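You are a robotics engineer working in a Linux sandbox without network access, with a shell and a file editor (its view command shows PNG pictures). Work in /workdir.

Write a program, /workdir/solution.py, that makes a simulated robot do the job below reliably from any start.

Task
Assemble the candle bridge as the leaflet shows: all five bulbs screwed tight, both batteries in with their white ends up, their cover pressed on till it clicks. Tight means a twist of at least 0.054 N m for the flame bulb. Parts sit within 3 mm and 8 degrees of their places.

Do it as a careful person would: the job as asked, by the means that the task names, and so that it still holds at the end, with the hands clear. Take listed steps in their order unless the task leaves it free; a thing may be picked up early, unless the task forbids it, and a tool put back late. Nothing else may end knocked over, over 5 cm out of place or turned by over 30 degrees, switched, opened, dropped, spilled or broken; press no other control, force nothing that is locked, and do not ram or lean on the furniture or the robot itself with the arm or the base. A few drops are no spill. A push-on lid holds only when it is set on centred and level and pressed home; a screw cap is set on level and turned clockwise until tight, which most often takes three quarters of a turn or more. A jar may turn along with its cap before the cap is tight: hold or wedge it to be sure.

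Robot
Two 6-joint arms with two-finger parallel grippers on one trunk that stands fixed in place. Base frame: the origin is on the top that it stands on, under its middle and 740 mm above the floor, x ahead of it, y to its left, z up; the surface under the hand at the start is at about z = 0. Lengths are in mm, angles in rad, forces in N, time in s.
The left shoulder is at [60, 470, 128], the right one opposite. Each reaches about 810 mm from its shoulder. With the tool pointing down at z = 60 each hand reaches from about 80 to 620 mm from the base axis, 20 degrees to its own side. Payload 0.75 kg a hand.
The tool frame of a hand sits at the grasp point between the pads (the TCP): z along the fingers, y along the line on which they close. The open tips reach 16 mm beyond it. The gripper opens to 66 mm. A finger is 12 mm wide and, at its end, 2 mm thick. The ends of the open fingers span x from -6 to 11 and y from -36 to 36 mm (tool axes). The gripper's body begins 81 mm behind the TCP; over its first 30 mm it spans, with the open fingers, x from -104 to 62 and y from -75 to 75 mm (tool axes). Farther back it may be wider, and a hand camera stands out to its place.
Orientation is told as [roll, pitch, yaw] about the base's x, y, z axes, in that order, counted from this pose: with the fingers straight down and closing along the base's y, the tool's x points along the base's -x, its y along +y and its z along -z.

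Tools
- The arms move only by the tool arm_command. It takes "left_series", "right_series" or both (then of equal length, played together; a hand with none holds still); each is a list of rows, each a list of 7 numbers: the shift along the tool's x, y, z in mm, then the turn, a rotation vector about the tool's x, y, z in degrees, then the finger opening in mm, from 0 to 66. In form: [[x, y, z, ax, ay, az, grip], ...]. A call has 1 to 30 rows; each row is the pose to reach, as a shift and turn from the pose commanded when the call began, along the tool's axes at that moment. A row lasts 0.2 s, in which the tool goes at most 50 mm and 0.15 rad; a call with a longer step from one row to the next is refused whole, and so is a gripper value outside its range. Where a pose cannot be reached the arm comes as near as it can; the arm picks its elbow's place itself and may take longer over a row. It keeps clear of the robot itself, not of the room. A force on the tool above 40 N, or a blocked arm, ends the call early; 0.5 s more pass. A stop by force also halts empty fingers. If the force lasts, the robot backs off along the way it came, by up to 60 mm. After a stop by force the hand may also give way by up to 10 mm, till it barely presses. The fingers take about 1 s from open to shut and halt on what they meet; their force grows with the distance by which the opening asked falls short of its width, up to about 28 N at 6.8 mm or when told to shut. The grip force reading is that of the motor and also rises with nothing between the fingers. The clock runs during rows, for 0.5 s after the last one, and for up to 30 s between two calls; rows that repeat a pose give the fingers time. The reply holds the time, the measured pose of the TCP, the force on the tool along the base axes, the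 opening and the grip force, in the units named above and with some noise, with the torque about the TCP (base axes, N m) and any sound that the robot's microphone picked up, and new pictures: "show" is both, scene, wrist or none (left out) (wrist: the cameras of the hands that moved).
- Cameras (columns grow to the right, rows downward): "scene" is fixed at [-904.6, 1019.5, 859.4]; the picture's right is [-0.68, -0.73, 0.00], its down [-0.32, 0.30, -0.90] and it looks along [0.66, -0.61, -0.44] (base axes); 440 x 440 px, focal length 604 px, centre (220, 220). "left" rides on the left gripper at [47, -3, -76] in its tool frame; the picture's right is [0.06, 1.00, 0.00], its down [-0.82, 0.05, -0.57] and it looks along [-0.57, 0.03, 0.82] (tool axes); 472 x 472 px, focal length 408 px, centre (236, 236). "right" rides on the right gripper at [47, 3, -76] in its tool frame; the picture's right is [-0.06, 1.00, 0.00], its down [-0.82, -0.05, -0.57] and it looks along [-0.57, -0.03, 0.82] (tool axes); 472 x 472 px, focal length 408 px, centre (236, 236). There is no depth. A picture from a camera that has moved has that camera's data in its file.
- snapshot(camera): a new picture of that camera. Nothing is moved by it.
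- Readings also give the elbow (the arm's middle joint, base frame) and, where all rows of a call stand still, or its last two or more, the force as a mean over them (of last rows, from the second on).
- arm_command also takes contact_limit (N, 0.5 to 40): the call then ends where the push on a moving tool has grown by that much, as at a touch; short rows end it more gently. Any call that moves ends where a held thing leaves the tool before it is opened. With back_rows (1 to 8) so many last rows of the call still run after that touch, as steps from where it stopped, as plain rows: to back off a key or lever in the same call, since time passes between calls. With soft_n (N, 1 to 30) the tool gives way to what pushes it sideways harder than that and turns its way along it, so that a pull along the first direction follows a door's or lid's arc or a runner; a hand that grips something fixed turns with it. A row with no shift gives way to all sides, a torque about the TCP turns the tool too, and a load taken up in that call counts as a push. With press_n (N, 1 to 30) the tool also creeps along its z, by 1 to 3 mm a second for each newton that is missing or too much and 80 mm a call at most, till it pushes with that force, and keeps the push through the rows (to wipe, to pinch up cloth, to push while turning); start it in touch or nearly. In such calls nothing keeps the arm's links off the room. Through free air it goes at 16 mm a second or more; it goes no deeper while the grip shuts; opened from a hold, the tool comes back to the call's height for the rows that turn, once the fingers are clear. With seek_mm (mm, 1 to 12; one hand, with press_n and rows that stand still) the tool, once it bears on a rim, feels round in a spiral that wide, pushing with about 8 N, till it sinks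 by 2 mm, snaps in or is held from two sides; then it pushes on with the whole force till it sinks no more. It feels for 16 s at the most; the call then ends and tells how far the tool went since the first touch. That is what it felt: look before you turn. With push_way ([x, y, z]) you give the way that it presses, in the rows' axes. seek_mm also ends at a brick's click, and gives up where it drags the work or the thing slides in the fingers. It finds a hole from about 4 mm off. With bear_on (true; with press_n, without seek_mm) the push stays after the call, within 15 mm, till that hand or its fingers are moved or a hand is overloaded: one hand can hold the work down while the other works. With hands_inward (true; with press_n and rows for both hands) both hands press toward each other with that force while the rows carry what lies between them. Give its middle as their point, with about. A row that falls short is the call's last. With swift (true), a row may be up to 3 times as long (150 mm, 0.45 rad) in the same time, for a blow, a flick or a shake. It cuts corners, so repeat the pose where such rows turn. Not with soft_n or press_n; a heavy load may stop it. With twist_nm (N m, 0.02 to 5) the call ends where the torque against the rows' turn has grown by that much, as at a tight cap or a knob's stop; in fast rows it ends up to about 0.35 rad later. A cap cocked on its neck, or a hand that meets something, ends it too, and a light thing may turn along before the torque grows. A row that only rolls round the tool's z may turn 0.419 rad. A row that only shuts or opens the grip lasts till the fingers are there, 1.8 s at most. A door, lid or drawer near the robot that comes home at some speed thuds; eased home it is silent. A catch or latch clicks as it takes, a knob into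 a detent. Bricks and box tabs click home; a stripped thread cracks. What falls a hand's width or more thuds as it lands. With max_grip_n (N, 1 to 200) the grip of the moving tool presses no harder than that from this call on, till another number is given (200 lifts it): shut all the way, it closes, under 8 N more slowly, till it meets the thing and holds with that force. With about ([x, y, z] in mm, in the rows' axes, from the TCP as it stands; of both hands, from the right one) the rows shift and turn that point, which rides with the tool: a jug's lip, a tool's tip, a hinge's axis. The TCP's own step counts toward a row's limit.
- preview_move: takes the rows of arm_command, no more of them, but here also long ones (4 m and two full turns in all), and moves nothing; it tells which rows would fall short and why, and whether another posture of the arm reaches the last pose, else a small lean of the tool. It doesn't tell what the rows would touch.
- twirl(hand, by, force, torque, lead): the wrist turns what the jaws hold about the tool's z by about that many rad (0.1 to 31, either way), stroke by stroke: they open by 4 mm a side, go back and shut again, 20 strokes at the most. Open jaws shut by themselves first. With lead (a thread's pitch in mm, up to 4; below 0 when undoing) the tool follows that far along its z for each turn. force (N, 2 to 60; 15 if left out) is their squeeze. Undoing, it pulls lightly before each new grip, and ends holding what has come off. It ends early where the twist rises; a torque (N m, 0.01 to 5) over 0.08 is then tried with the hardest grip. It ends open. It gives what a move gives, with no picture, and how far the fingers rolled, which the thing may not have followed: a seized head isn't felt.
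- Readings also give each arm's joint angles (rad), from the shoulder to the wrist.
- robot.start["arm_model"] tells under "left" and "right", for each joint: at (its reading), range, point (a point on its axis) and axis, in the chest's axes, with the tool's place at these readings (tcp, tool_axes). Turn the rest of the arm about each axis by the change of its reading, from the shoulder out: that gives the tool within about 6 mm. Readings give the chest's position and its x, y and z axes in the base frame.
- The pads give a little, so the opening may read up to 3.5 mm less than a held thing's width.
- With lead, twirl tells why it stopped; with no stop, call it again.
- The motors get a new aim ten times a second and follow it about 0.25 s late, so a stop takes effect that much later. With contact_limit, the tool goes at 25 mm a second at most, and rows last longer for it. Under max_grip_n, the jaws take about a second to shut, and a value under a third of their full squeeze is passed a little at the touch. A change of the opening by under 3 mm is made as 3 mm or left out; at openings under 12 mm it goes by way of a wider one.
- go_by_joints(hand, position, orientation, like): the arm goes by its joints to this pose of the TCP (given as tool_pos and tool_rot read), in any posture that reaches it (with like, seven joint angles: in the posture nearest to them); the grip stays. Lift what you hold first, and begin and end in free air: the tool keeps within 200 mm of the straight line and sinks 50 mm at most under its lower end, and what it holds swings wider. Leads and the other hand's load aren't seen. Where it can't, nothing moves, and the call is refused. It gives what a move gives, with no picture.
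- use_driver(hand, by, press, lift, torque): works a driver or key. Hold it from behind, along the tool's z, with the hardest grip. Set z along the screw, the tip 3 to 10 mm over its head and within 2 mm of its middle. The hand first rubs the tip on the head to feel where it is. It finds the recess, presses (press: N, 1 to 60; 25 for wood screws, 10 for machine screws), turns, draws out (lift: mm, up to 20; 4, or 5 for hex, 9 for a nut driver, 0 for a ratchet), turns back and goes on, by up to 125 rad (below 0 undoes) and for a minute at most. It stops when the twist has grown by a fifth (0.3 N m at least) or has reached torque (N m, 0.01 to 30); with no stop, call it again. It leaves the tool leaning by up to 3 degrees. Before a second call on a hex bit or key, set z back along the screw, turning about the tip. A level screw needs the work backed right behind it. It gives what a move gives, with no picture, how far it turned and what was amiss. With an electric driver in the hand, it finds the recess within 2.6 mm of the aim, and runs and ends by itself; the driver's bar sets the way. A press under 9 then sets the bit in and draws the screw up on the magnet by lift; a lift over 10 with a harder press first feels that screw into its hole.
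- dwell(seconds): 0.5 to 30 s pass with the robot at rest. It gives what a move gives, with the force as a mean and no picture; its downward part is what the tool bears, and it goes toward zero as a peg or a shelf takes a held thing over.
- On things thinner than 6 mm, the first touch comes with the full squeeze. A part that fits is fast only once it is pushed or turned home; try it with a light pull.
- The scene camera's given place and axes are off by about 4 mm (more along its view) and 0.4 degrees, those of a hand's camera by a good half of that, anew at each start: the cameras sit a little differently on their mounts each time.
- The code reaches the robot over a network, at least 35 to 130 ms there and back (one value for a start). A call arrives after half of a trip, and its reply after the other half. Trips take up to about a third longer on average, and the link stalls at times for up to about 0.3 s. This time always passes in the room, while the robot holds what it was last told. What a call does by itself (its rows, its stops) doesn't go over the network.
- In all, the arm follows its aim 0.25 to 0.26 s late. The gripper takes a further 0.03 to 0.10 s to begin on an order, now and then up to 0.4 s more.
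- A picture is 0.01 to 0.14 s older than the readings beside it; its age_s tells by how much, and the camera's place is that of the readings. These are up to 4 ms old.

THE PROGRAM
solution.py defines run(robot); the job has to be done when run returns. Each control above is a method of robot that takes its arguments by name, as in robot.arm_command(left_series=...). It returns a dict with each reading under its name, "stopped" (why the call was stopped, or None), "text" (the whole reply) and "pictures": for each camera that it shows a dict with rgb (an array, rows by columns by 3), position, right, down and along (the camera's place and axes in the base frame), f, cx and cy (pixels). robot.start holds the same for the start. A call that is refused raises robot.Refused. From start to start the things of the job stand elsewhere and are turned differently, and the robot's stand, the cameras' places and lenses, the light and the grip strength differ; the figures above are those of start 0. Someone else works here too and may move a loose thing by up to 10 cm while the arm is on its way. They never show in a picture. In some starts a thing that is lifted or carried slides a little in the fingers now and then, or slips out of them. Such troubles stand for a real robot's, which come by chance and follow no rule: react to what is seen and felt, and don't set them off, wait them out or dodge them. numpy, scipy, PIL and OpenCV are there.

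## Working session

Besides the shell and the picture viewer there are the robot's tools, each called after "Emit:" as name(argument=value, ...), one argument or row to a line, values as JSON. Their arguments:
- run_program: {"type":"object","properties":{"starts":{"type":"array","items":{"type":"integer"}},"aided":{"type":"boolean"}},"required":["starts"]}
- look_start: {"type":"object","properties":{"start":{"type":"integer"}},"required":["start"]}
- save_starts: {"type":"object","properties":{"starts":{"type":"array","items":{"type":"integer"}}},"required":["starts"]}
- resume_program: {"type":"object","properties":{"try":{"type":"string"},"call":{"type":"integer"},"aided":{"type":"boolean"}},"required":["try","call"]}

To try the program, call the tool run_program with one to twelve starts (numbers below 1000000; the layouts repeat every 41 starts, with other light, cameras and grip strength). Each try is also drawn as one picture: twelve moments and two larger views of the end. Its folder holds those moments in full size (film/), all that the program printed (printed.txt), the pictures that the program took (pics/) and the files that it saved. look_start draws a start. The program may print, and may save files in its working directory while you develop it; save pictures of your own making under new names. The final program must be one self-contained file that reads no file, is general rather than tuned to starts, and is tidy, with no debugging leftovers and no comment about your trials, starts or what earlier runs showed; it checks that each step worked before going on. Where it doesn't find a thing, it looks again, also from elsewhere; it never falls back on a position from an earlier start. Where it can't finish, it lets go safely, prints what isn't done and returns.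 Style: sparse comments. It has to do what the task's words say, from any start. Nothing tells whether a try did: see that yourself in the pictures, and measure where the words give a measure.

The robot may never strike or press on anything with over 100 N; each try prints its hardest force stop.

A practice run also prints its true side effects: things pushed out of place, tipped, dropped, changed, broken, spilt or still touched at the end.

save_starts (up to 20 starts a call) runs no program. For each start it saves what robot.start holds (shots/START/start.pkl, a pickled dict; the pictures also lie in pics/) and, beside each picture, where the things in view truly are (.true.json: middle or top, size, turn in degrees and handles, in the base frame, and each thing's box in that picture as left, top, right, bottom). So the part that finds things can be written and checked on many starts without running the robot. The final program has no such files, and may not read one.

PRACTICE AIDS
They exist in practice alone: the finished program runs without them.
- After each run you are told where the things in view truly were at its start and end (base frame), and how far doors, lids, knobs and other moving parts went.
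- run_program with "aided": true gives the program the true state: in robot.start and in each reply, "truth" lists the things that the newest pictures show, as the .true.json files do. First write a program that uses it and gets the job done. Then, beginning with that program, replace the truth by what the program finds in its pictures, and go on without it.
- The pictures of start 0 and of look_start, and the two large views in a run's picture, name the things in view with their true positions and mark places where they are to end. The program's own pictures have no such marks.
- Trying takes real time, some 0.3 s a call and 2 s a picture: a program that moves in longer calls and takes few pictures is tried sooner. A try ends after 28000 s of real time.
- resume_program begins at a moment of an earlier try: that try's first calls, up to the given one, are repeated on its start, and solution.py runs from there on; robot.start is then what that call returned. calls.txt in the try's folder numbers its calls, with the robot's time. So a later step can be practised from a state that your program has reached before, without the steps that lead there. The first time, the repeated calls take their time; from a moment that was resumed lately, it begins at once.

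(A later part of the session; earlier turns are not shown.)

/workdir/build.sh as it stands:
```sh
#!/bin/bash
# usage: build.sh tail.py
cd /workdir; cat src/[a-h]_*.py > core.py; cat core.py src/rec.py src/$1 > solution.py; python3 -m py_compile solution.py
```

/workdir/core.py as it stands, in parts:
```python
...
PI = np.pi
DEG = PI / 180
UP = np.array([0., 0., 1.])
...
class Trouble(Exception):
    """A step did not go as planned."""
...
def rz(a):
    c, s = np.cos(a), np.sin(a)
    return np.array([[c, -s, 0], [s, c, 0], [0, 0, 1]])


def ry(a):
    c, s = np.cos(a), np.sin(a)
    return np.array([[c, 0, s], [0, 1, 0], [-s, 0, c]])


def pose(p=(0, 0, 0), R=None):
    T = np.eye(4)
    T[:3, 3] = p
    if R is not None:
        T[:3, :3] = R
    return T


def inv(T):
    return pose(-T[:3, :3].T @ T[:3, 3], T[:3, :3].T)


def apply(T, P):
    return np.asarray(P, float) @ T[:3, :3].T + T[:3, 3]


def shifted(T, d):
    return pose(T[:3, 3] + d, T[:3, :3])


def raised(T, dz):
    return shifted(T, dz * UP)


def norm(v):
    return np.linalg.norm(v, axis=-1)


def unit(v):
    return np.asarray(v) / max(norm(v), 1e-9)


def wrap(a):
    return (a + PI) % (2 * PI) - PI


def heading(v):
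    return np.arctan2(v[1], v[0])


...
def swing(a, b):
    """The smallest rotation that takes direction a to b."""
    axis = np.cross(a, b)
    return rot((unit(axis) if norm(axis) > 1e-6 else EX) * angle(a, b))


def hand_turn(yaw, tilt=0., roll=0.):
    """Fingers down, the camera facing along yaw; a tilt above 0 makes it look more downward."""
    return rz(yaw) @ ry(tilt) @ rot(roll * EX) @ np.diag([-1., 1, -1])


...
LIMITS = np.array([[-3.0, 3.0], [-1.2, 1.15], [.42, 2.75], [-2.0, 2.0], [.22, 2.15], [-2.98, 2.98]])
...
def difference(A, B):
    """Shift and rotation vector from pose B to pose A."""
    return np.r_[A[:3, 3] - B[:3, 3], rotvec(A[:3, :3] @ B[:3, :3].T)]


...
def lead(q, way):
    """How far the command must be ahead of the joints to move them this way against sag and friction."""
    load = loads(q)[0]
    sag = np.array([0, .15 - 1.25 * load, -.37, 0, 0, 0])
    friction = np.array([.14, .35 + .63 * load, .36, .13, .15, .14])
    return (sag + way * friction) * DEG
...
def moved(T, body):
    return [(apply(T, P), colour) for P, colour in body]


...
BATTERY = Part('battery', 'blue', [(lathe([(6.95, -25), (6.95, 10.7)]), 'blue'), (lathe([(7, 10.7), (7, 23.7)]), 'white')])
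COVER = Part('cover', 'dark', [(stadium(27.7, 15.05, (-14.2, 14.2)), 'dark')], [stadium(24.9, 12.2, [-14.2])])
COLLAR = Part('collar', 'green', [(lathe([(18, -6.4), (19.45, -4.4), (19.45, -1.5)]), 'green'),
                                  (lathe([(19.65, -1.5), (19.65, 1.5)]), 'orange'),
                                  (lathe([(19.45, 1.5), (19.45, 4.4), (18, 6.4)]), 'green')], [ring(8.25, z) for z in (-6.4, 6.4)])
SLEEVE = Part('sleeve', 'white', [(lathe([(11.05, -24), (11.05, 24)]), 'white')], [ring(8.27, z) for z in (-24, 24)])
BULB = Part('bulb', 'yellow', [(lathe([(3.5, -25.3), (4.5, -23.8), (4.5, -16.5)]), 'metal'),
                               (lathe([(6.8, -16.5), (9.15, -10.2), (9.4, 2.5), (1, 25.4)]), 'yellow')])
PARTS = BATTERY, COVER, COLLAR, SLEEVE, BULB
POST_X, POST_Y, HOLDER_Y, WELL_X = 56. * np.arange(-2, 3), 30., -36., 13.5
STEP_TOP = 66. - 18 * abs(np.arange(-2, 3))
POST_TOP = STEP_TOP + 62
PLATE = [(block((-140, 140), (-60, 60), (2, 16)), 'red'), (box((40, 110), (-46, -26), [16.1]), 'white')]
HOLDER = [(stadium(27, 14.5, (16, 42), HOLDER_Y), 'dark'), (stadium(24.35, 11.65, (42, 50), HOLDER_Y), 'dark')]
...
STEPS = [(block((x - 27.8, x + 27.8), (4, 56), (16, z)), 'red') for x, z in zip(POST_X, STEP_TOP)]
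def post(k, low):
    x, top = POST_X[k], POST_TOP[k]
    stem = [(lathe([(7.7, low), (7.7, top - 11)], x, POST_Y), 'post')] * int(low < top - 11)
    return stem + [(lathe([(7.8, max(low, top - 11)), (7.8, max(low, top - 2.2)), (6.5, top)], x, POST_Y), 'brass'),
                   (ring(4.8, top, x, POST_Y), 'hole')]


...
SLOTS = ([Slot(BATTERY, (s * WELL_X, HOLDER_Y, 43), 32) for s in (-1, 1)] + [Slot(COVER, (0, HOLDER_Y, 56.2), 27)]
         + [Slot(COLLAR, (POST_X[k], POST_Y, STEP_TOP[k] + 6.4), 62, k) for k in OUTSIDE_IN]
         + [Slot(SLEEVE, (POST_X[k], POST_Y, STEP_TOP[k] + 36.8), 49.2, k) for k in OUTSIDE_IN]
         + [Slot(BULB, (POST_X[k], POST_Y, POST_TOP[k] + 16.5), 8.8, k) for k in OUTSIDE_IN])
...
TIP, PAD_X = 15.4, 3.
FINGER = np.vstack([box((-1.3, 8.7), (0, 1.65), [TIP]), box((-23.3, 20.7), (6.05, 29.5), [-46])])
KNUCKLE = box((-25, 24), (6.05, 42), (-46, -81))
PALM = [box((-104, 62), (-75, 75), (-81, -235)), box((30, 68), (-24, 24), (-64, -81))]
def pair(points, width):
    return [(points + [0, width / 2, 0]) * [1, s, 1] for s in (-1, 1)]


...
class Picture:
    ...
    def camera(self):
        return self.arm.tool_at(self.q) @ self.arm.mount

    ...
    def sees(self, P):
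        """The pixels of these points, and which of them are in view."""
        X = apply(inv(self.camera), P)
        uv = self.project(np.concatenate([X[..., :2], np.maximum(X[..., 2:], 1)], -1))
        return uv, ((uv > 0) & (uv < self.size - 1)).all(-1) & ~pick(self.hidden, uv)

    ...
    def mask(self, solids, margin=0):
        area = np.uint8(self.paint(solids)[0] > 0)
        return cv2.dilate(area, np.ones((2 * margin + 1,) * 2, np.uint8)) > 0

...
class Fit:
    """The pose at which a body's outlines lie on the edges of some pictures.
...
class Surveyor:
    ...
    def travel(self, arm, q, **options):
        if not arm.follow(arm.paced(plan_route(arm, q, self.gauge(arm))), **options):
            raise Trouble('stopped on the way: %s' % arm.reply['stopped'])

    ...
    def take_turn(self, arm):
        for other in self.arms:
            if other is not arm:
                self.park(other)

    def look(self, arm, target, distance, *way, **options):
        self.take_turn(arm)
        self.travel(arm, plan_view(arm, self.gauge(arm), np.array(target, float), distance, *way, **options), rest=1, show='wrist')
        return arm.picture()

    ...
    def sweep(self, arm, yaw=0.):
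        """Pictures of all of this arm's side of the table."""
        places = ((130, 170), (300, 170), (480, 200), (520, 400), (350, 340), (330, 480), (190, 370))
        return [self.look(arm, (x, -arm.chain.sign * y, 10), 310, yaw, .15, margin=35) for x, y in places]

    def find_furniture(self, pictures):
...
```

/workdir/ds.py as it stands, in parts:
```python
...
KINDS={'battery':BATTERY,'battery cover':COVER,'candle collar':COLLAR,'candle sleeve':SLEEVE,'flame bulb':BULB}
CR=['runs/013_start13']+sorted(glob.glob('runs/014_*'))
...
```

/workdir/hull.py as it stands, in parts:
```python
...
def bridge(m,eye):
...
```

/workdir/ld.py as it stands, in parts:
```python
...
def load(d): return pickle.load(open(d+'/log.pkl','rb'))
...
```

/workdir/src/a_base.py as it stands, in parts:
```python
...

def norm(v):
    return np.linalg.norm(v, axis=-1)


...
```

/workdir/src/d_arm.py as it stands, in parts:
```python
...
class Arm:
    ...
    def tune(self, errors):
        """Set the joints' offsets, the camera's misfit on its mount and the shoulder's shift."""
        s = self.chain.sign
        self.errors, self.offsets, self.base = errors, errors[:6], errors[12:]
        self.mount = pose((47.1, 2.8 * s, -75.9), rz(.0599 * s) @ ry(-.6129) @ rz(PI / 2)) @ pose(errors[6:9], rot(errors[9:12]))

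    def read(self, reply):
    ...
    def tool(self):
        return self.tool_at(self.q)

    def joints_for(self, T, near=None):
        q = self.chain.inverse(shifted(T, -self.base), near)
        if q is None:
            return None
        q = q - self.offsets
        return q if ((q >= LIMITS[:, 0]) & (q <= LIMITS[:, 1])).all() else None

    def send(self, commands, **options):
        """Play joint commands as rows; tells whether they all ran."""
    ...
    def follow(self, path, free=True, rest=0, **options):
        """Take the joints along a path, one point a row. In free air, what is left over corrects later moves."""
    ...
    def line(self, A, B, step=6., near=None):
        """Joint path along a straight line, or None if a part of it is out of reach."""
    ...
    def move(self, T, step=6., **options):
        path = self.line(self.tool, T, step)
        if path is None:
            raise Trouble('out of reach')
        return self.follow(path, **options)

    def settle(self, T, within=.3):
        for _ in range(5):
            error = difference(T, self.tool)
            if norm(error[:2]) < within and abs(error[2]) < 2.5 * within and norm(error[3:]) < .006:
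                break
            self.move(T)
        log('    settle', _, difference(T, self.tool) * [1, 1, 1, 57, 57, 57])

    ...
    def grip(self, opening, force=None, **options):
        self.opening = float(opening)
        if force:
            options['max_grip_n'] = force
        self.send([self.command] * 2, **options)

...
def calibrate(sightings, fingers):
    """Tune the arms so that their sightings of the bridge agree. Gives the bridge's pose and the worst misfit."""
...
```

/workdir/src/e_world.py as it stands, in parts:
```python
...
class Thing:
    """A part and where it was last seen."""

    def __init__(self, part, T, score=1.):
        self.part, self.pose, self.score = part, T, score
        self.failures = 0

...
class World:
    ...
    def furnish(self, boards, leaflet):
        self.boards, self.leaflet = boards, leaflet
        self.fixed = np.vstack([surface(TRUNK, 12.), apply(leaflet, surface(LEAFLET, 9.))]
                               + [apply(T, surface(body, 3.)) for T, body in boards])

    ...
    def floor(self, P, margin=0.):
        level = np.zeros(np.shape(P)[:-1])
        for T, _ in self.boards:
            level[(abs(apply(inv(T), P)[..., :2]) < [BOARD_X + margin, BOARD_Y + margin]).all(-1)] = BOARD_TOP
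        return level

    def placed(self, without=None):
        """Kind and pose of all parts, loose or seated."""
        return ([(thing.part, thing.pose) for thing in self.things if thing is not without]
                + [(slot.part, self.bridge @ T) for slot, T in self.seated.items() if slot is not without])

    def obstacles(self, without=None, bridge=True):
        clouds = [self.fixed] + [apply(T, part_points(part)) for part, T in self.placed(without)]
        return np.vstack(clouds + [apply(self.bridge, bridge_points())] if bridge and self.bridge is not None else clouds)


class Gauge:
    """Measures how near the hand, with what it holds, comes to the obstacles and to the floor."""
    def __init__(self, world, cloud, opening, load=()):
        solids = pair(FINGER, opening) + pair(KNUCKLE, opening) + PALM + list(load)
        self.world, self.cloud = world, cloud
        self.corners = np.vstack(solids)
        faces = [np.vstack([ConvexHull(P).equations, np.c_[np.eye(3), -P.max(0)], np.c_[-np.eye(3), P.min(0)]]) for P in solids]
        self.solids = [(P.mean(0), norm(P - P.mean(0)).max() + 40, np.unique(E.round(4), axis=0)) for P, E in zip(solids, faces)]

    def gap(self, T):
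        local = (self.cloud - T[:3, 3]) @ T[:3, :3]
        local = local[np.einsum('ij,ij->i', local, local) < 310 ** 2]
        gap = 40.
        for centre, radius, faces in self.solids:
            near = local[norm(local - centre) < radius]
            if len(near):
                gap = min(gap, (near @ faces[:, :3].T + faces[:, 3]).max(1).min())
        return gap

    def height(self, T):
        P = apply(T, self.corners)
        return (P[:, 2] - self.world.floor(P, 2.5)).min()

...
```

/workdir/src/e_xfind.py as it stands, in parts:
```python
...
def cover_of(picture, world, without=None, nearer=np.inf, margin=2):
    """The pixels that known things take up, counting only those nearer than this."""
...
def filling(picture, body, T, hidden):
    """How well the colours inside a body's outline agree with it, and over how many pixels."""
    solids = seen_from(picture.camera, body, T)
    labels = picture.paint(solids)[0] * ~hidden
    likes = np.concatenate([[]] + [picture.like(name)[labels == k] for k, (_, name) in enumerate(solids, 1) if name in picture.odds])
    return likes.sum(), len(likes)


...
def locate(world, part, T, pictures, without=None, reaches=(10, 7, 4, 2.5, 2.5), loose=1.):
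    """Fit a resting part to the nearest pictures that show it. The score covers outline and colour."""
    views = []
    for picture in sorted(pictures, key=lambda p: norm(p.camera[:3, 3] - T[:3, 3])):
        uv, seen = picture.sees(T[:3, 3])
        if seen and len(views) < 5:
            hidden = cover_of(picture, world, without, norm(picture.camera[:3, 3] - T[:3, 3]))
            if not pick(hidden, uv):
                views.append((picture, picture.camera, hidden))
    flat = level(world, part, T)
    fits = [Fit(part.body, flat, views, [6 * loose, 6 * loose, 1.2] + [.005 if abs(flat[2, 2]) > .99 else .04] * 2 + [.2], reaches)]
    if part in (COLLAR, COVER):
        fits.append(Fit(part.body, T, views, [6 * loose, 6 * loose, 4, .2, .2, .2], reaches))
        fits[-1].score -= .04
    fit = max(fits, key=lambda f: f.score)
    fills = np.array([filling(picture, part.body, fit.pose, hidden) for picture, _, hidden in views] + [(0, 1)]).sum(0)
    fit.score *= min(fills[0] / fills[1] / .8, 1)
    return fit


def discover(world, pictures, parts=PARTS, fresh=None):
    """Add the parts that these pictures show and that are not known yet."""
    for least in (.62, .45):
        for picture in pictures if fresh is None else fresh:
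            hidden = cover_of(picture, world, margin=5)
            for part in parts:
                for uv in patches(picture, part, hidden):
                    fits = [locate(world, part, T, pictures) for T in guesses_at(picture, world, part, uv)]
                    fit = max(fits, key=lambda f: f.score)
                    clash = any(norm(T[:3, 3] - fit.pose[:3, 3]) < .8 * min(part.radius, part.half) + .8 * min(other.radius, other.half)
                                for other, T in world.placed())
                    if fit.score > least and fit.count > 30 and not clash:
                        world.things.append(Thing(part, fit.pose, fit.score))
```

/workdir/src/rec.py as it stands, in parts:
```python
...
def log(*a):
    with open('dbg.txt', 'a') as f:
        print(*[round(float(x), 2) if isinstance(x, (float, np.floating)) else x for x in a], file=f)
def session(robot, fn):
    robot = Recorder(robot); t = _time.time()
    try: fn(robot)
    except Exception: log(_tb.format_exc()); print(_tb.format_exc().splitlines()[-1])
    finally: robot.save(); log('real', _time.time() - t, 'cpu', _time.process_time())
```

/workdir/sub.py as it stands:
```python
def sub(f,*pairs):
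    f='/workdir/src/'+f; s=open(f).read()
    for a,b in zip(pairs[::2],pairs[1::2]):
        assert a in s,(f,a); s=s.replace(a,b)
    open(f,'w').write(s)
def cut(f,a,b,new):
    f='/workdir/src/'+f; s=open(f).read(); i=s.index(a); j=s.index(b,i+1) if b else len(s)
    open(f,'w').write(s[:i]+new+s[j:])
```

```bash
cd /workdir && cat > src/e_zplan.py <<'E'


# --------------------------------------------------------- choosing grasps

# Where along its axis a part is held, and how far the fingertips reach past that point.
HOLDS = {BATTERY: ((18, 6), (17, 4), (15, 2.3)), COVER: ((4, 9), (2, 5)), COLLAR: ((0, 4.2), (0, 2.5)),
         SLEEVE: ((12, 11), (10, 5.5), (6, 3)), BULB: ((-2, 9), (-2, 4), (-1, 2.3))}
SQUEEZE = {BATTERY: 20, COVER: 28, COLLAR: 20, SLEEVE: 14, BULB: 16}
LEANS = np.array([0, 10, 20, 30, 38, 45, 52, 70, 90, 135]) * DEG
SPINS = np.arange(24) * 15 * DEG
STANDOFF = 55.


class Grasp:
    """A way to hold a part, but for the spin about the part's axis."""

    def __init__(self, part, lean, hold, lengthwise=False):
        self.lean = lean
        height, depth = HOLDS[part][hold]
        self.width = 2 * (part.reach if lengthwise else part.radius)
        self.spins = SPINS if part.round else np.array([0, PI]) + lengthwise * PI / 2
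        R = hand_turn(0, lean)
        self.pose = pose(UP * height * (abs(lean) < 1.3) - R @ [PAD_X, 0, TIP - depth], R)
        self.cost = 3 * abs(lean) + .6 * hold + .5 * lengthwise

    def at(self, spin):
        return pose(R=rz(spin)) @ self.pose

    def opening(self, slack):
        return min(self.width + slack, 66)


@functools.cache
def grasps(part):
    found = [Grasp(part, lean, hold, lengthwise) for lean in np.r_[LEANS, -LEANS[1:]]
             for hold in range(len(HOLDS[part])) for lengthwise in {False, not part.round}]
    return sorted(found, key=lambda grasp: grasp.cost)


def backed(T, distance):
    return shifted(T, -distance * T[:3, 2])


def strain(arm, T):
    """How awkward a pose is for the arm."""
    q = arm.joints_for(T)
    if q is None:
        return np.inf
    margin = np.minimum(q - LIMITS[:, 0], LIMITS[:, 1] - q)
    if margin.min() < .05:
        return np.inf
    return 12 * (np.maximum([.2, .2, .5, .3, .3, .4] - margin, 0) ** 2).sum() + .15 * abs(q[5]) + .3 * abs(q[3])


class Site:
    """A place where a part is taken up or put down. Rates the hand's poses there."""

    def __init__(self, world, arm, T, without=None, rise=None):
        self.world, self.arm, self.pose, self.rise = world, arm, T, rise
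        cloud = world.obstacles(without)
        self.cloud = cloud[norm(cloud - T[:3, 3]) < 340]
        self.gauges = {}

    def gauge(self, opening):
        if opening not in self.gauges:
            self.gauges[opening] = Gauge(self.world, self.cloud, opening)
        return self.gauges[opening]

    def rate(self, T, opening, limit):
        if T[2, 2] > -.53 or abs(T[2, 1]) > .55:
            return np.inf
        if self.rise is None:
            way = [backed(T, 20), backed(T, STANDOFF), raised(T, 25)]
        else:
            way = [raised(T, self.rise / 2), raised(T, self.rise)]
        cost = max(strain(self.arm, P) for P in [T] + way)
        gauge = self.gauge(opening)
        if cost >= limit or gauge.height(T) < 1.2:
            return np.inf
        gap = gauge.gap(T)
        gap = gap if gap < 1.2 else min([gap] + [gauge.gap(P) for P in way])
        return np.inf if gap < 1.2 else cost + 9 / gap

    def best(self, grasp, limit=np.inf):
        """Cost, spin and finger opening of the best use of this grasp here."""
        best = (limit, None, None)
        for slack, extra in ((14, 0), (7, 1.)) if self.rise is None else ((6, 0),):
            for spin in grasp.spins:
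                cost = extra + self.rate(self.pose @ grasp.at(spin), grasp.opening(slack), best[0] - extra)
                if cost < best[0]:
                    best = (cost, spin, grasp.opening(slack))
        return best if best[1] is not None else (np.inf, None, None)


def framings(part, T):
    """The equivalent poses of a part from which its grasps are reckoned."""
    R = T[:3, :3]
    if part.round and abs(R[2, 2]) < .95:
        x = unit(UP - R[2, 2] * R[:, 2])
        R = np.c_[x, np.cross(R[:, 2], x), R[:, 2]]
    turns = [R, R @ ry(PI)] if part.reversible else [R]
    return [pose(T[:3, 3], R) for R in turns if R[2, 2] > -.5 or not part.reversible]


class Plan:
    """One arm's way to take a part from where it is to a goal."""

    def __init__(self, cost=np.inf, arm=None, start=None, grasp=None, spin=None, opening=None, goal=None):
        self.cost, self.arm, self.start, self.grasp = cost, arm, start, grasp
        self.spin, self.opening, self.goal = spin, opening, goal


def plan_transfer(world, arms, thing, goal, rise, start=None):
    best = Plan()
    for arm in arms:
        target = Site(world, arm, goal, thing, rise)
        for T in framings(thing.part, thing.pose if start is None else start):
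            source = Site(world, arm, T, thing)
            for grasp in grasps(thing.part):
                if grasp.cost < best.cost:
                    cost, spin, opening = source.best(grasp, best.cost - grasp.cost)
                    if spin is not None:
                        cost += grasp.cost
                        cost += target.best(grasp, best.cost - cost)[0]
                    if cost < best.cost:
                        best = Plan(cost, arm, T, grasp, spin, opening, goal)
    return best


# ------------------------------------------------------- moving the bridge

BRIDGE_LOAD = [PLATE[0][0], np.vstack([P for P, _ in STEPS]), np.vstack([P for P, _ in HOLDER]),
               np.vstack([P for k in range(5) for P, _ in post(k, STEP_TOP[k])])]


def stands(bridge):
    """Poses of the bridge in which both hands reach all of its places, the best first."""
    found = []
    for x, y, turn, flip in itertools.product((255, 245, 268, 232, 282), (-40, -25, -55, -10, -70, 5, -85), (15, 5, 25, -5, 35), (0, PI)):
        T = pose((x, y, 0), rz(turn * DEG + flip)) @ pose((0, -POST_Y, 0))
        posts = apply(T, np.c_[POST_X, np.full(5, POST_Y), np.zeros(5)])
        far = [norm(posts[:, :2] - (60, side)).max() for side in (470, -470)]
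        cost = max(far[0] - 560, 0) / 10 + max(far[1] - 535, 0) / 4 + max(160 - norm(posts).min(), 0) / 4
        found.append((cost + .6 * abs(wrap(heading(T[:, 0]) - heading(bridge[:, 0]))) + norm(T[:3, 3] - bridge[:3, 3]) / 200, T))
    return [T for _, T in sorted(found, key=lambda item: item[0])]


def bridge_grips():
    for lean, step in ((0, 2), (.12, 2), (-.12, 2), (.24, 2), (-.24, 2)):
        for yaw in (0, PI):
            R = hand_turn(yaw, lean)
            yield pose((POST_X[step], POST_Y, STEP_TOP[step] - 5) - R @ [PAD_X, 0, 0], R)


def plan_haul(world, arms):
    """Arm, grip and way of the bridge to a good stand, as low over the table as the things round it allow."""
    cloud, start = world.obstacles(bridge=False), world.bridge
    hull = Gauge(world, cloud[norm(cloud - (280, 0, 0)) < 420], None, BRIDGE_LOAD)
    hand = Gauge(world, cloud, 66)
    around = Gauge(world, world.obstacles(), 66)
    holds = [(arm, G) for G in bridge_grips() for arm in sorted(arms, key=lambda a: norm(a.chain.shoulder - start[:3, 3]))
             if max(strain(arm, raised(start @ G, z)) for z in (0, 30)) < np.inf and min(around.gap(raised(start @ G, z)) for z in (0, 40, 80)) > 2]
    tight = min(hull.gap(raised(start, 5)), 7) - 1

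    def way(goal, height, via):
        turn = wrap(heading(goal[:, 0]) - heading(start[:, 0]))
        middle = (start[:3, 3] + goal[:3, 3]) / 2 if via is None else np.r_[via, 0]
        keys = [np.r_[start[:2, 3], height, 0], np.r_[middle[:2], height, turn / 2 * (via is None)],
                np.r_[middle[:2], height, turn / (1 + (via is None))], np.r_[goal[:2, 3], height, turn]]
        keys = [np.r_[start[:3, 3], 0]] + keys
        points = [a + (b - a) * s for a, b in zip(keys, keys[1:])
                  for s in np.linspace(0, 1, int(max(norm((b - a)[:3]) / 12, abs(b - a)[3] / .07)) + 2)[1:] if abs(b - a).max() > 1e-6]
        return [pose(p[:3], rz(p[3]) @ start[:3, :3]) for p in points]

    goals = [T for T in stands(start) if hull.gap(T) > 8 and not world.floor(apply(T, BRIDGE_LOAD[0]), 6).any()
             and all(hull.solid_gap(T, apply(P, part.points)) > 30 for part, P in world.placed())][:12]
    for height in (6, 16, 32, 50, 72):
        for goal, via in itertools.product(goals, (None, (265, -30), (265, 30), (240, -20), (290, -20), (265, -70))):
            path = way(goal, height, via)
            if all(hull.gap(T) > tight and hull.height(T) > 2 for T in path if T[2, 3] >= height):
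                for arm, G in holds:
                    joints = [arm.joints_for(T @ G) for T in path + [raised(goal, 90)]]
                    if (all(q is not None for q in joints) and abs(np.diff(joints, axis=0)).max() < .6
                            and min(hand.gap(T @ G) for T in path) > 8):
                        return arm, G, path, goal
    raise Trouble('there is no way to move the bridge')
E
cat > src/g_handle.py <<'E'
# ---------------------------------------------------------------- handling

class Handler(Surveyor):
    """Picks parts up and puts them down."""

    def check(self, picture):
        """Forget the things that this picture no longer shows, and add the new ones."""
        world = self.world
        for thing in list(world.things):
            if picture.sees(apply(thing.pose, thing.part.points[::7]))[1].mean() > .7:
                hidden = cover_of(picture, world, thing, norm(picture.camera[:3, 3] - thing.at)) | self.load_mask(picture)
                total, count = filling(picture, thing.part.body, thing.pose, hidden)
                if count > 300 and total < .3 * count:
                    log('  gone', thing.part.name, thing.at, total / count)
                    world.things.remove(thing)
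        known = len(world.things)
        discover(world, [picture])
        for thing in world.things[known:]:
            log('  new', thing.part.name, thing.at, thing.score)

    @staticmethod
    def load_mask(picture):
        arm = picture.arm
        return picture.mask([] if arm.held is None else moved(inv(arm.mount) @ arm.hold, arm.held.part.solids), 5)

    def refit_bridge(self, picture):
        """Update the bridge's pose from a near view."""
        world = self.world
        view = (picture, picture.camera, picture.hidden | self.load_mask(picture))
        flat = pose(world.bridge[:3, 3] * [1, 1, 0], rz(heading(world.bridge[:, 0])))
        fit = Fit(world.body, world.bridge, [view], [6, 6, .5, .002, .002, .05], (16, 12, 8, 5, 3, 3), flat, 4)
        log('    bridge %.2f' % fit.score, fit.count, difference(fit.pose, world.bridge) * [1, 1, 1, 57, 57, 57])
        if fit.score < .4 or fit.count < 60:
            raise Trouble('the bridge is not where it was')
        world.bridge = fit.pose

    def refit_load(self, picture):
        """Update the pose of the part in the hand."""
        arm = picture.arm
        fit = Fit(arm.held.part.body, arm.hold, [(picture, arm.mount, picture.hidden)], [3, .7, 1.5, .02, .1, .02], (16, 12, 8, 5, 3, 3))
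        log('    load %.2f' % fit.score, fit.count, difference(fit.pose, arm.hold) * [1, 1, 1, 57, 57, 57])
        if fit.score < .3:
            raise Trouble('the part has shifted in the hand')
        arm.hold = fit.pose

    def pick(self, thing, plan):
        arm, world, part = plan.arm, self.world, thing.part
        G = plan.grasp.at(plan.spin)
        thing.pose = plan.start
        self.take_turn(arm)
        arm.opening = 66.
        self.travel(arm, arm.joints_for(backed(thing.pose @ G, STANDOFF)), rest=1, show='wrist')
        picture = arm.picture()
        self.check(picture)
        fit = locate(world, part, thing.pose, thing.views + [picture], thing)
        log('  pick', part.name, arm.side, thing.at, 'lean %.0f' % (plan.grasp.lean / DEG), 'cost', plan.cost, 'score', fit.score, difference(fit.pose, thing.pose) * [1, 1, 1, 57, 57, 57])
        if thing not in world.things or fit.score < .4:
            raise Trouble('the %s is not where it was' % part.name)
        thing.pose = fit.pose
        T = thing.pose @ G
        arm.opening = plan.opening
        arm.move(backed(T, 24), 8)
        arm.move(backed(T, 18), 3)
        arm.settle(backed(T, 16), .5)
        arm.move(T, 3)
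        arm.settle(T, .6)
        arm.hold = inv(arm.tool) @ thing.pose
        arm.hold[1, 3] = 0
        arm.grip(0, SQUEEZE[part])
        log('    grip', arm.width, arm.reply[arm.side + '_finger_force'], arm.reply['stopped'])
        if abs(arm.width + 1.2 - plan.grasp.width) > 3:
            raise Trouble('the %s was missed' % part.name)
        arm.held = thing
        world.things.remove(thing)
        arm.move(raised(arm.tool, 25), 5)

    def hover(self, arm, plan, slot):
        """Bring the held part over its slot, and find the tool's pose at which it will sit."""
        world = self.world
        spin = Site(world, arm, world.bridge @ slot.pose, None, slot.entry + 10).best(plan.grasp)[1]
        if spin is None:
            raise Trouble('the hand cannot get at the place')
        wish = (world.bridge @ slot.pose @ plan.grasp.at(spin))[:3, :3]

        def seat():
            goal, R = world.bridge @ slot.pose, wish @ arm.hold[:3, :3]
            R = swing(R[:, 2], goal[:3, 2]) @ R
            if not slot.part.round:
                R = goal[:3, :3] @ rz(PI * (R[:, 0] @ goal[:3, 0] < 0))
            return pose(goal[:3, 3], R) @ inv(arm.hold)

        self.travel(arm, arm.joints_for(raised(seat(), slot.entry + 10)), rest=1, show='wrist')
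        picture = arm.picture()
        self.refit_load(picture)
        self.refit_bridge(picture)
        return seat()

    def insert(self, plan, slot):
        arm = plan.arm
        T = self.hover(arm, plan, slot)
        arm.move(raised(T, slot.entry + 5), 2.5)
        arm.settle(raised(T, slot.entry + 3), .25)
        for z in (slot.entry - 5, slot.entry / 2 - 3, 0, -2):
            if z < arm.tool[2, 3] - T[2, 3]:
                arm.move(raised(T, z), 2 if z == slot.entry - 5 else 4, free=False)
                log('    down', z, difference(arm.tool, raised(T, z)) * [1, 1, 1, 57, 57, 57], arm.force, arm.width, arm.reply['stopped'], sounds(arm.reply))
                if arm.tool[2, 3] - T[2, 3] - z > 2.5:
                    break
        return T

    def release(self, plan, rise=35):
        arm = plan.arm
        arm.grip(plan.grasp.opening(6))
        arm.held = None
        arm.move(raised(arm.tool, rise), 6, rest=1, show='wrist')

    def haul(self):
        world = self.world
        arm, G, path, goal = plan_haul(world, self.arms)
        log('haul', arm.side, world.bridge[:2, 3], heading(world.bridge[:, 0]) / DEG, '->', goal[:2, 3], heading(goal[:, 0]) / DEG, 'height', path[-1][2, 3])
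        self.take_turn(arm)
        arm.opening = 66.
        self.travel(arm, arm.joints_for(raised(world.bridge @ G, 30)), rest=1, show='wrist')
        self.refit_bridge(arm.picture())
        T = world.bridge @ G
        arm.move(T, 4)
        arm.settle(T, .6)
        arm.grip(0, 200)
        log('    grip', arm.width)
        G = inv(world.bridge) @ arm.tool
        done = arm.follow([arm.joints_for(P @ G) for P in path], free=False)
        log('    carried', done, difference(arm.tool, path[-1] @ G), arm.width, arm.reply['stopped'])
        arm.move(raised(goal @ G, -1), 3, free=False)
        arm.grip(66)
        world.bridge = goal
        arm.move(raised(arm.tool, 88), 10, rest=1, show='wrist')
        self.refit_bridge(arm.picture())


def sounds(reply):
    return [line for line in reply['text'].splitlines() if not line.startswith(('left', 'right', 'chest', 'clock'))]


E
python3 - <<'E'
import sys; sys.path.insert(0,'/workdir')
from sub import *
sub('e_world.py','''        solids = pair(FINGER, opening) + pair(KNUCKLE, opening) + PALM + list(load)
''','''        solids = list(load) + ([] if opening is None else pair(FINGER, opening) + pair(KNUCKLE, opening) + PALM)
''','''    def gap(self, T):
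        local = (self.cloud - T[:3, 3]) @ T[:3, :3]
''','''    def gap(self, T, cloud=None):
        local = ((self.cloud if cloud is None else cloud) - T[:3, 3]) @ T[:3, :3]
''','''    def __init__(self, part, T, score=1.):
        self.part, self.pose, self.score = part, T, score''','''    def __init__(self, part, T, score=1., views=()):
        self.part, self.pose, self.score, self.views = part, T, score, list(views)''')
sub('e_zplan.py','hull.solid_gap(','hull.gap(')
sub('e_xfind.py','''    fit.score *= min(fills[0] / fills[1] / .8, 1)
''','''    fit.score *= min(fills[0] / fills[1] / .8, 1)
    fit.views = [picture for picture, _, _ in views if filling(picture, part.body, fit.pose, picture.hidden)[0] > 50]
''','Thing(part, fit.pose, fit.score)','Thing(part, fit.pose, fit.score, fit.views)')
E
cat > src/x_one.py <<'E'
def run(robot): session(robot, job)
def job(robot):
    s = Handler(robot); w = s.world
    pictures = s.calibrate()
    for arm in s.arms[::-1]: pictures += s.sweep(arm)
    s.find_furniture(pictures); discover(w, pictures)
    log([sum(t.part is p for t in w.things) for p in PARTS])
    _pickle.dump(([a.errors for a in s.arms], w.bridge, w.boards, w.leaflet), open('cal.pkl', 'wb'))
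    s.haul()
    for slot in [SLOTS[i] for i in (0, 1, 2, 3, 8, 13)]:
        log('SLOT', slot.part.name, slot.column, 'call', len(robot.log))
        plan, thing = min(((plan_transfer(w, s.arms, t, w.bridge @ slot.pose, slot.entry + 10), t) for t in w.things if t.part is slot.part), key=lambda p: p[0].cost)
        s.pick(thing, plan); T = s.insert(plan, slot); arm = plan.arm
        if slot.part is COVER:
            arm.send([arm.command] * 8, press_n=24); log('press', difference(arm.tool, T), arm.force, arm.reply['stopped'], sounds(arm.reply))
        if slot.part is BULB:
            arm.grip(27); T = shifted(T, T[:3, :3] @ (arm.hold[0, 3], 0, 0)); T[2, 3] = POST_TOP[0] + 16.5 + 4; arm.settle(T)
            for k in range(3):
                o = robot.twirl(hand=arm.side, by=12., torque=.085, lead=1.5, force=15); arm.read(o); log('twirl', difference(arm.tool, T), arm.width, o['stopped'], sounds(o), o['clock'], [k for k in o if not k.startswith(('left', 'right'))])
            arm.command = arm.q + lead(arm.q, 0)
        s.release(plan); w.seated[slot] = slot.pose
        s.look(arm, apply(w.bridge, slot.pose[:3, 3]), 160, 0, -.4, margin=10)
E
./build.sh x_one.py; cat > t.py <<'E'
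from ds import *
import time,sys
core.log=print
for d in CR:
    L=load(d); er,B,boards,leaf=pickle.load(open(d+'/cal.pkl','rb'))[:4]
    if d.endswith('start1'): leaf=pose((452,2,0))
    s=Handler(R(L[0][2])); w=s.world; w.bridge=B; w.furnish(boards,leaf)
    for a,e in zip(s.arms,er): a.tune(e)
    w.things=[Thing(KINDS[t['name']],T) for t,T,sc in pickle.load(open('ds.pkl','rb'))[d]]
    t=time.time()
    try:
        arm,G,path,goal=plan_haul(w,s.arms); print(d,arm.side,B[:2,3],int(heading(B[:,0])/DEG),'->',goal[:2,3],int(heading(goal[:,0])/DEG),'h',path[-1][2,3],len(path),'%.1f s'%(time.time()-t)); w.bridge=goal
    except Trouble as e: print(d,e); continue
    out=[]; t=time.time()
    for slot in SLOTS:
        th=[t for t in w.things if t.part is slot.part]
        if not th: continue
        p=plan_transfer(w,s.arms,th[0],w.bridge@slot.pose,slot.entry+10); out.append('%s%s:%s'%(slot.part.name[:2],'*'*int(th[0].pose[2,2]<.9),'%s%.0f/%.1f'%(p.arm.side[0],p.grasp.lean/DEG,p.cost) if p.arm else th[0].at.round()))
        w.things.remove(th[0]); w.seated[slot]=slot.pose
    print('   ',*out,'%.0f s'%(time.time()-t))
E
OMP_NUM_THREADS=1 python3 t.py
```

```text
Still running in the background as job /tmp/bash_jobs.1000/881e0bb8c4b4 (pid 3277).
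```

```bash
cat /tmp/bash_jobs.1000/881e0bb8c4b4/stdout /tmp/bash_jobs.1000/881e0bb8c4b4/stderr; kill -- -$(cat /tmp/bash_jobs.1000/881e0bb8c4b4/pid); cd /workdir; sed -i 's/^for d in CR:/for d in CR[int(sys.argv[1]):int(sys.argv[2])]:/' t.py; OMP_NUM_THREADS=1 timeout -s INT 60 python3 -u -m cProfile -s cumtime t.py 0 1 2>&1 | head -40 | cut -c1-170
```

```text
runs/013_start13 right [368.73 -16.69] -85 -> [237.24 -26.02] -165 h 6.0 21 2.2 s
         10975279 function calls (10958863 primitive calls) in 59.944 seconds

   Ordered by: cumulative time

   ncalls  tottime  percall  cumtime  percall filename:lineno(function)
    513/1    0.006    0.000   59.945   59.945 {built-in method builtins.exec}
        1    0.011    0.011   59.945   59.945 t.py:1(<module>)
       16    0.008    0.001   56.632    3.539 core.py:1092(plan_transfer)
     1440    0.244    0.000   56.451    0.039 core.py:1063(best)
    58267    0.287    0.000   55.275    0.001 core.py:1048(rate)
    20726   18.098    0.001   46.860    0.002 core.py:807(gap)
   480817    0.560    0.000   27.677    0.000 core.py:68(norm)
   480817    5.385    0.000   27.044    0.000 _linalg.py:2623(norm)
   770302   23.207    0.000   23.207    0.000 {method 'reduce' of 'numpy.ufunc' objects}
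    40395    0.074    0.000    7.954    0.000 {built-in method builtins.max}
   185444    0.088    0.000    7.874    0.000 core.py:1055(<genexpr>)
   147457    0.509    0.000    7.791    0.000 core.py:1023(strain)
   147501    0.483    0.000    7.014    0.000 core.py:599(joints_for)
   147501    1.941    0.000    5.607    0.000 core.py:120(inverse)
        1    0.006    0.006    2.193    2.193 core.py:1134(plan_haul)
       71    0.004    0.000    1.786    0.025 __init__.py:1(<module>)
    45340    0.059    0.000    1.735    0.000 {method 'max' of 'numpy.ndarray' objects}
    45937    0.029    0.000    1.677    0.000 _methods.py:41(_amax)
    20726    0.039    0.000    1.581    0.000 einsumfunc.py:1057(einsum)
    20726    1.542    0.000    1.542    0.000 {built-in method numpy._core._multiarray_umath.c_einsum}
   331017    0.509    0.000    1.356    0.000 core.py:44(pose)
   256964    0.354    0.000    1.271    0.000 core.py:60(shifted)
       13    0.117    0.009    0.945    0.073 core.py:291(surface)
    58267    0.176    0.000    0.883    0.000 core.py:1005(at)
   332135    0.609    0.000    0.851    0.000 _twodim_base_impl.py:176(eye)
    631/1    0.004    0.000    0.726    0.726 <frozen importlib._bootstrap>:1349(_find_and_load)
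    629/1    0.003    0.000    0.726    0.726 <frozen importlib._bootstrap>:1304(_find_and_load_unlocked)
    602/1    0.002    0.000    0.726    0.726 <frozen importlib._bootstrap>:911(_load_unlocked)
    492/1    0.001    0.000    0.726    0.726 <frozen importlib._bootstrap_external>:1017(exec_module)
   1480/3    0.003    0.000    0.726    0.242 <frozen importlib._bootstrap>:480(_call_with_frames_removed)
        1    0.000    0.000    0.724    0.724 ds.py:1(<module>)
       68    0.003    0.000    0.658    0.010 core.py:792(obstacles)
   124782    0.371    0.000    0.607    0.000 core.py:34(rz)
     7001    0.037    0.000    0.604    0.000 core.py:817(height)
```

```bash
cd /workdir && python3 - <<'E'
from sub import *
cut('e_world.py','        self.world, self.cloud = world, cloud','    def height(','''        self.world, self.cloud = world, self.prepared(cloud)
        self.corners = np.vstack(solids)
        self.centres = np.array([(P.min(0) + P.max(0)) / 2 for P in solids])
        self.radii = np.array([norm(P - centre).max() + 40 for P, centre in zip(solids, self.centres)])
        faces = [np.vstack([ConvexHull(P).equations, np.c_[np.eye(3), -P.max(0)], np.c_[-np.eye(3), P.min(0)]]) for P in solids]
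        self.faces = [np.unique(E.round(4), axis=0) for E in faces]

    @staticmethod
    def prepared(cloud):
        return np.ascontiguousarray(np.c_[cloud, np.ones(len(cloud)), (cloud ** 2).sum(1)].T, np.float32)

    def gap(self, T, cloud=None):
        cloud = self.cloud if cloud is None else self.prepared(cloud)
        centres, back = apply(T, self.centres), inv(T)
        spheres = np.c_[-2 * centres, (centres ** 2).sum(1) - self.radii ** 2, np.ones(len(centres))]
        gap = 40.
        for faces, near in zip(self.faces, np.float32(spheres) @ cloud < 0):
            near = np.flatnonzero(near)
            if len(near):
                gap = min(gap, (np.float32(faces @ back) @ cloud[:4].take(near, 1)).max(0).min())
        return gap

''')
sub('a_base.py','''def norm(v):
    return np.linalg.norm(v, axis=-1)''','''def norm(v):
    return np.sqrt(np.einsum('...i,...i', v, v))''')
sub('e_zplan.py','''        cost = max(strain(self.arm, P) for P in [T] + way)
        gauge = self.gauge(opening)
        if cost >= limit or gauge.height(T) < 1.2:
            return np.inf
        gap = gauge.gap(T)
        gap = gap if gap < 1.2 else min([gap] + [gauge.gap(P) for P in way])
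        return np.inf if gap < 1.2 else cost + 9 / gap
''','''        gauge, cost, gap = self.gauge(opening), 0, 40
        for P in [T] + way:
            cost = max(cost, strain(self.arm, P))
            if cost + 9 / gap >= limit or (P is T and gauge.height(T) < 1.2):
                return np.inf
            gap = min(gap, gauge.gap(P))
            if gap < 1.2:
                return np.inf
        return cost + 9 / gap
''','''        self.gauges = {}
''','''        self.gauges, self.rated = {}, {}
''')
cut('e_zplan.py','    def best(self','def framings','''    def best(self, grasp):
        """Cost, spin and finger opening of the best use of this grasp here."""
        if grasp not in self.rated:
            best = (np.inf, None, None)
            for slack, extra in ((14, 0), (7, 1.)) if self.rise is None else ((6, 0),):
                for spin in grasp.spins:
                    cost = extra + self.rate(self.pose @ grasp.at(spin), grasp.opening(slack), best[0] - extra)
                    if cost < best[0]:
                        best = (cost, spin, grasp.opening(slack))
            self.rated[grasp] = best
        return self.rated[grasp]


''')
cut('e_zplan.py','def plan_transfer','# -----','''def plan_transfer(world, thing, targets, start=None):
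    best = Plan()
    for target in targets:
        for T in framings(thing.part, thing.pose if start is None else start):
            source = Site(world, target.arm, T, thing)
            for grasp in grasps(thing.part):
                if grasp.cost < best.cost and grasp.cost + source.best(grasp)[0] < best.cost:
                    cost, spin, opening = source.best(grasp)
                    cost += grasp.cost + target.best(grasp)[0]
                    if cost < best.cost:
                        best = Plan(cost, target.arm, T, grasp, spin, opening, target.pose)
    return best


''')
sub('x_one.py','plan_transfer(w, s.arms, t, w.bridge @ slot.pose, slot.entry + 10)','plan_transfer(w, t, targets)','        plan, thing = min','        targets = [Site(w, a, w.bridge @ slot.pose, None, slot.entry + 10) for a in s.arms]\n        plan, thing = min')
E
./build.sh x_one.py; sed -i 's/plan_transfer(w,s.arms,th\[0\],w.bridge@slot.pose,slot.entry+10)/plan_transfer(w,th[0],[Site(w,a,w.bridge@slot.pose,None,slot.entry+10) for a in s.arms])/' t.py; cp t.py tplan.py; export OMP_NUM_THREADS=1; (timeout 200 python3 -u tplan.py 0 4 > o0.txt 2>&1 & timeout 200 python3 -u tplan.py 4 8 > o1.txt 2>&1; wait); cat o0.txt o1.txt
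```

```text
runs/013_start13 right [368.73 -16.69] -85 -> [237.24 -26.02] -165 h 6.0 21 1.9 s
    ba*:[ 564. -382.    8.] ba:r0/2.2 co:r0/2.7 co:l10/5.8 co:l0/7.0 co:l10/5.1 co:l10/5.0 co:l-10/4.2 sl:l-10/2.6 sl:l-10/2.3 sl:l-10/2.6 sl:l-10/2.3 sl*:l38/5.3 bu:r0/2.5 bu:r0/1.8 bu:r10/3.0 bu:r0/2.1 bu:r0/1.7 17 s
runs/014_start1 right [241.68 -30.32] -169 -> [237.24 -26.02] -165 h 6.0 3 1.3 s
    ba:r0/2.3 ba:r0/2.2 co:l20/5.9 co:l-10/9.9 co:l10/6.1 co:l0/4.9 co:l10/5.5 sl:l-10/3.2 sl*:l38/6.3 sl:l-10/2.7 sl:l-10/2.4 sl:l-10/2.5 bu:r20/4.3 bu:r0/2.0 bu:r0/2.3 bu:r0/2.3 bu:r10/3.1 14 s
runs/014_start20 right [360.2   -3.35] 137 -> [237.24 -26.02] -165 h 6.0 17 0.6 s
    ba*:[ 476. -158.    6.] ba:r0/2.3 co:r20/5.2 co:l10/5.8 co:l0/6.3 co:l10/5.3 co:l0/4.6 co*:l-10/4.6 sl:l-10/2.9 sl:l-10/2.2 sl:l-10/2.4 sl*:l45/6.1 sl:l-10/2.7 bu:r0/2.1 bu:r0/2.1 bu:r0/2.9 bu:r0/2.0 bu:r0/1.9 8 s
runs/014_start4 left [334.8   11.03] 165 -> [237.24 -26.02] -165 h 6.0 11 0.4 s
    ba:r0/2.1 ba:r0/2.4 co:l10/5.7 co:l-10/5.9 co:l10/5.2 co:l0/4.5 co:l20/7.2 sl:l-10/3.0 sl*:l38/6.0 sl:l-10/2.7 sl:l-10/2.4 sl:l-10/2.4 bu:r0/2.2 bu:r0/1.9 bu:r0/3.0 bu:r0/1.7 7 s
runs/014_start6 right [264.96  -7.86] -51 -> [252.76 -83.98] 14 h 6.0 19 0.9 s
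    ba:r0/2.1 ba:r0/2.1 co:l0/5.0 co:l20/8.4 co:l0/5.0 co:l10/5.6 co:l10/5.2 sl:l-10/2.4 sl:l-10/2.7 sl:l-10/2.3 sl:l-20/3.0 sl:l-10/3.0 bu:r10/3.4 bu:r0/2.0 bu:r0/2.3 bu:r0/2.0 bu:r0/1.8 7 s
runs/014_start7 right [289.39  -4.51] -35 -> [252.76 -83.98] 14 h 6.0 15 0.8 s
    ba:r0/2.3 ba:r0/2.1 co:[175. 374.   6.] co:l10/5.9 co:l0/4.5 co:l10/5.1 co:l10/5.1 sl:l-10/2.3 sl*:l38/5.3 sl:l-10/2.2 sl:l-10/2.7 sl:l-10/2.5 bu:r0/3.1 bu*:r45/6.9 bu:r0/2.4 bu:r0/2.1 bu:r0/1.9 12 s
runs/014_start9 right [222.86 -73.43] -170 -> [237.24 -26.02] -165 h 6.0 7 0.7 s
    ba:r0/2.2 ba:r0/2.4 co:r10/4.1 co:l10/5.7 co:l0/4.9 co:l10/5.3 co:l10/6.2 co:l-10/5.2 sl:l-10/2.6 sl:l-10/2.5 sl:l-10/2.6 sl:l-10/2.2 sl:l-10/2.4 bu:r10/4.0 bu:r0/1.9 bu:r0/3.0 bu:r0/3.0 bu:r10/2.7 12 s
```

Emit:
run_program(
  starts=[4],
  aided=true,
)

```text
start 4: the program ran to its end; ended at 520 s after 178 calls; force stops 0; side effects: none; picture: runs/015_start4/film.png
truly, at the start (base frame, mm): candle bridge middle [334.0, 12.0, 64.0], turned 165.0 degrees; candle sleeve middle [469.0, 336.0, 32.0], turned 21.0 degrees; candle collar middle [268.0, 207.0, 15.0], turned -12.0 degrees; candle sleeve middle [349.0, 466.0, 11.0], turned -2.0 degrees; candle collar middle [217.0, 277.0, 11.0], turned -14.0 degrees; candle sleeve middle [415.0, 417.0, 32.0], turned 44.0 degrees; candle collar middle [527.0, 340.0, 15.0], turned 127.0 degrees; candle sleeve middle [402.0, 369.0, 32.0], turned -124.0 degrees; candle collar middle [354.0, 223.0, 15.0], turned -167.0 degrees; candle sleeve middle [499.0, 277.0, 32.0], turned -63.0 degrees; battery middle [500.0, -371.0, 33.0], turned 151.0 degrees; battery middle [403.0, -201.0, 33.0], turned -114.0 degrees; flame bulb middle [202.0, -253.0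, 26.0], turned -26.0 degrees; flame bulb middle [242.0, -221.0, 34.0], turned 58.0 degrees; flame bulb middle [222.0, -372.0, 26.0], turned -157.0 degrees; flame bulb middle [383.0, -376.0, 34.0], turned 77.0 degrees
truly, at the end (base frame, mm): candle bridge middle [235.0, -26.0, 64.0], turned -166.0 degrees; candle sleeve middle [469.0, 336.0, 32.0], turned 21.0 degrees; candle collar middle [268.0, 207.0, 15.0], turned -12.0 degrees; candle sleeve middle [349.0, 466.0, 11.0], turned -2.0 degrees; candle collar middle [217.0, 277.0, 11.0], turned -14.0 degrees; candle sleeve middle [415.0, 417.0, 32.0], turned 44.0 degrees; candle collar middle [527.0, 340.0, 15.0], turned 127.0 degrees; candle sleeve middle [402.0, 369.0, 32.0], turned -124.0 degrees; candle collar middle [351.0, -28.0, 37.0], turned -70.0 degrees; candle sleeve middle [351.0, -28.0, 67.0], turned -85.0 degrees; flame bulb middle [202.0, -253.0, 26.0], turned -26.0 degrees; flame bulb middle [242.0, -221.0, 34.0], turned 58.0 degrees; flame bulb middle [222.0, -372.0, 26.0], turned -157.0 degrees; flame bulb middle [351.0, -28.0, 112.0], turned 107.0 degrees; flame bulb middle [341.0, -438.0, 34.0], turned 92.0 degrees; battery cover middle [226.0, 9.0, 58.0], turned 14.0 degrees
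<run_path>.Trouble: out of reach
```

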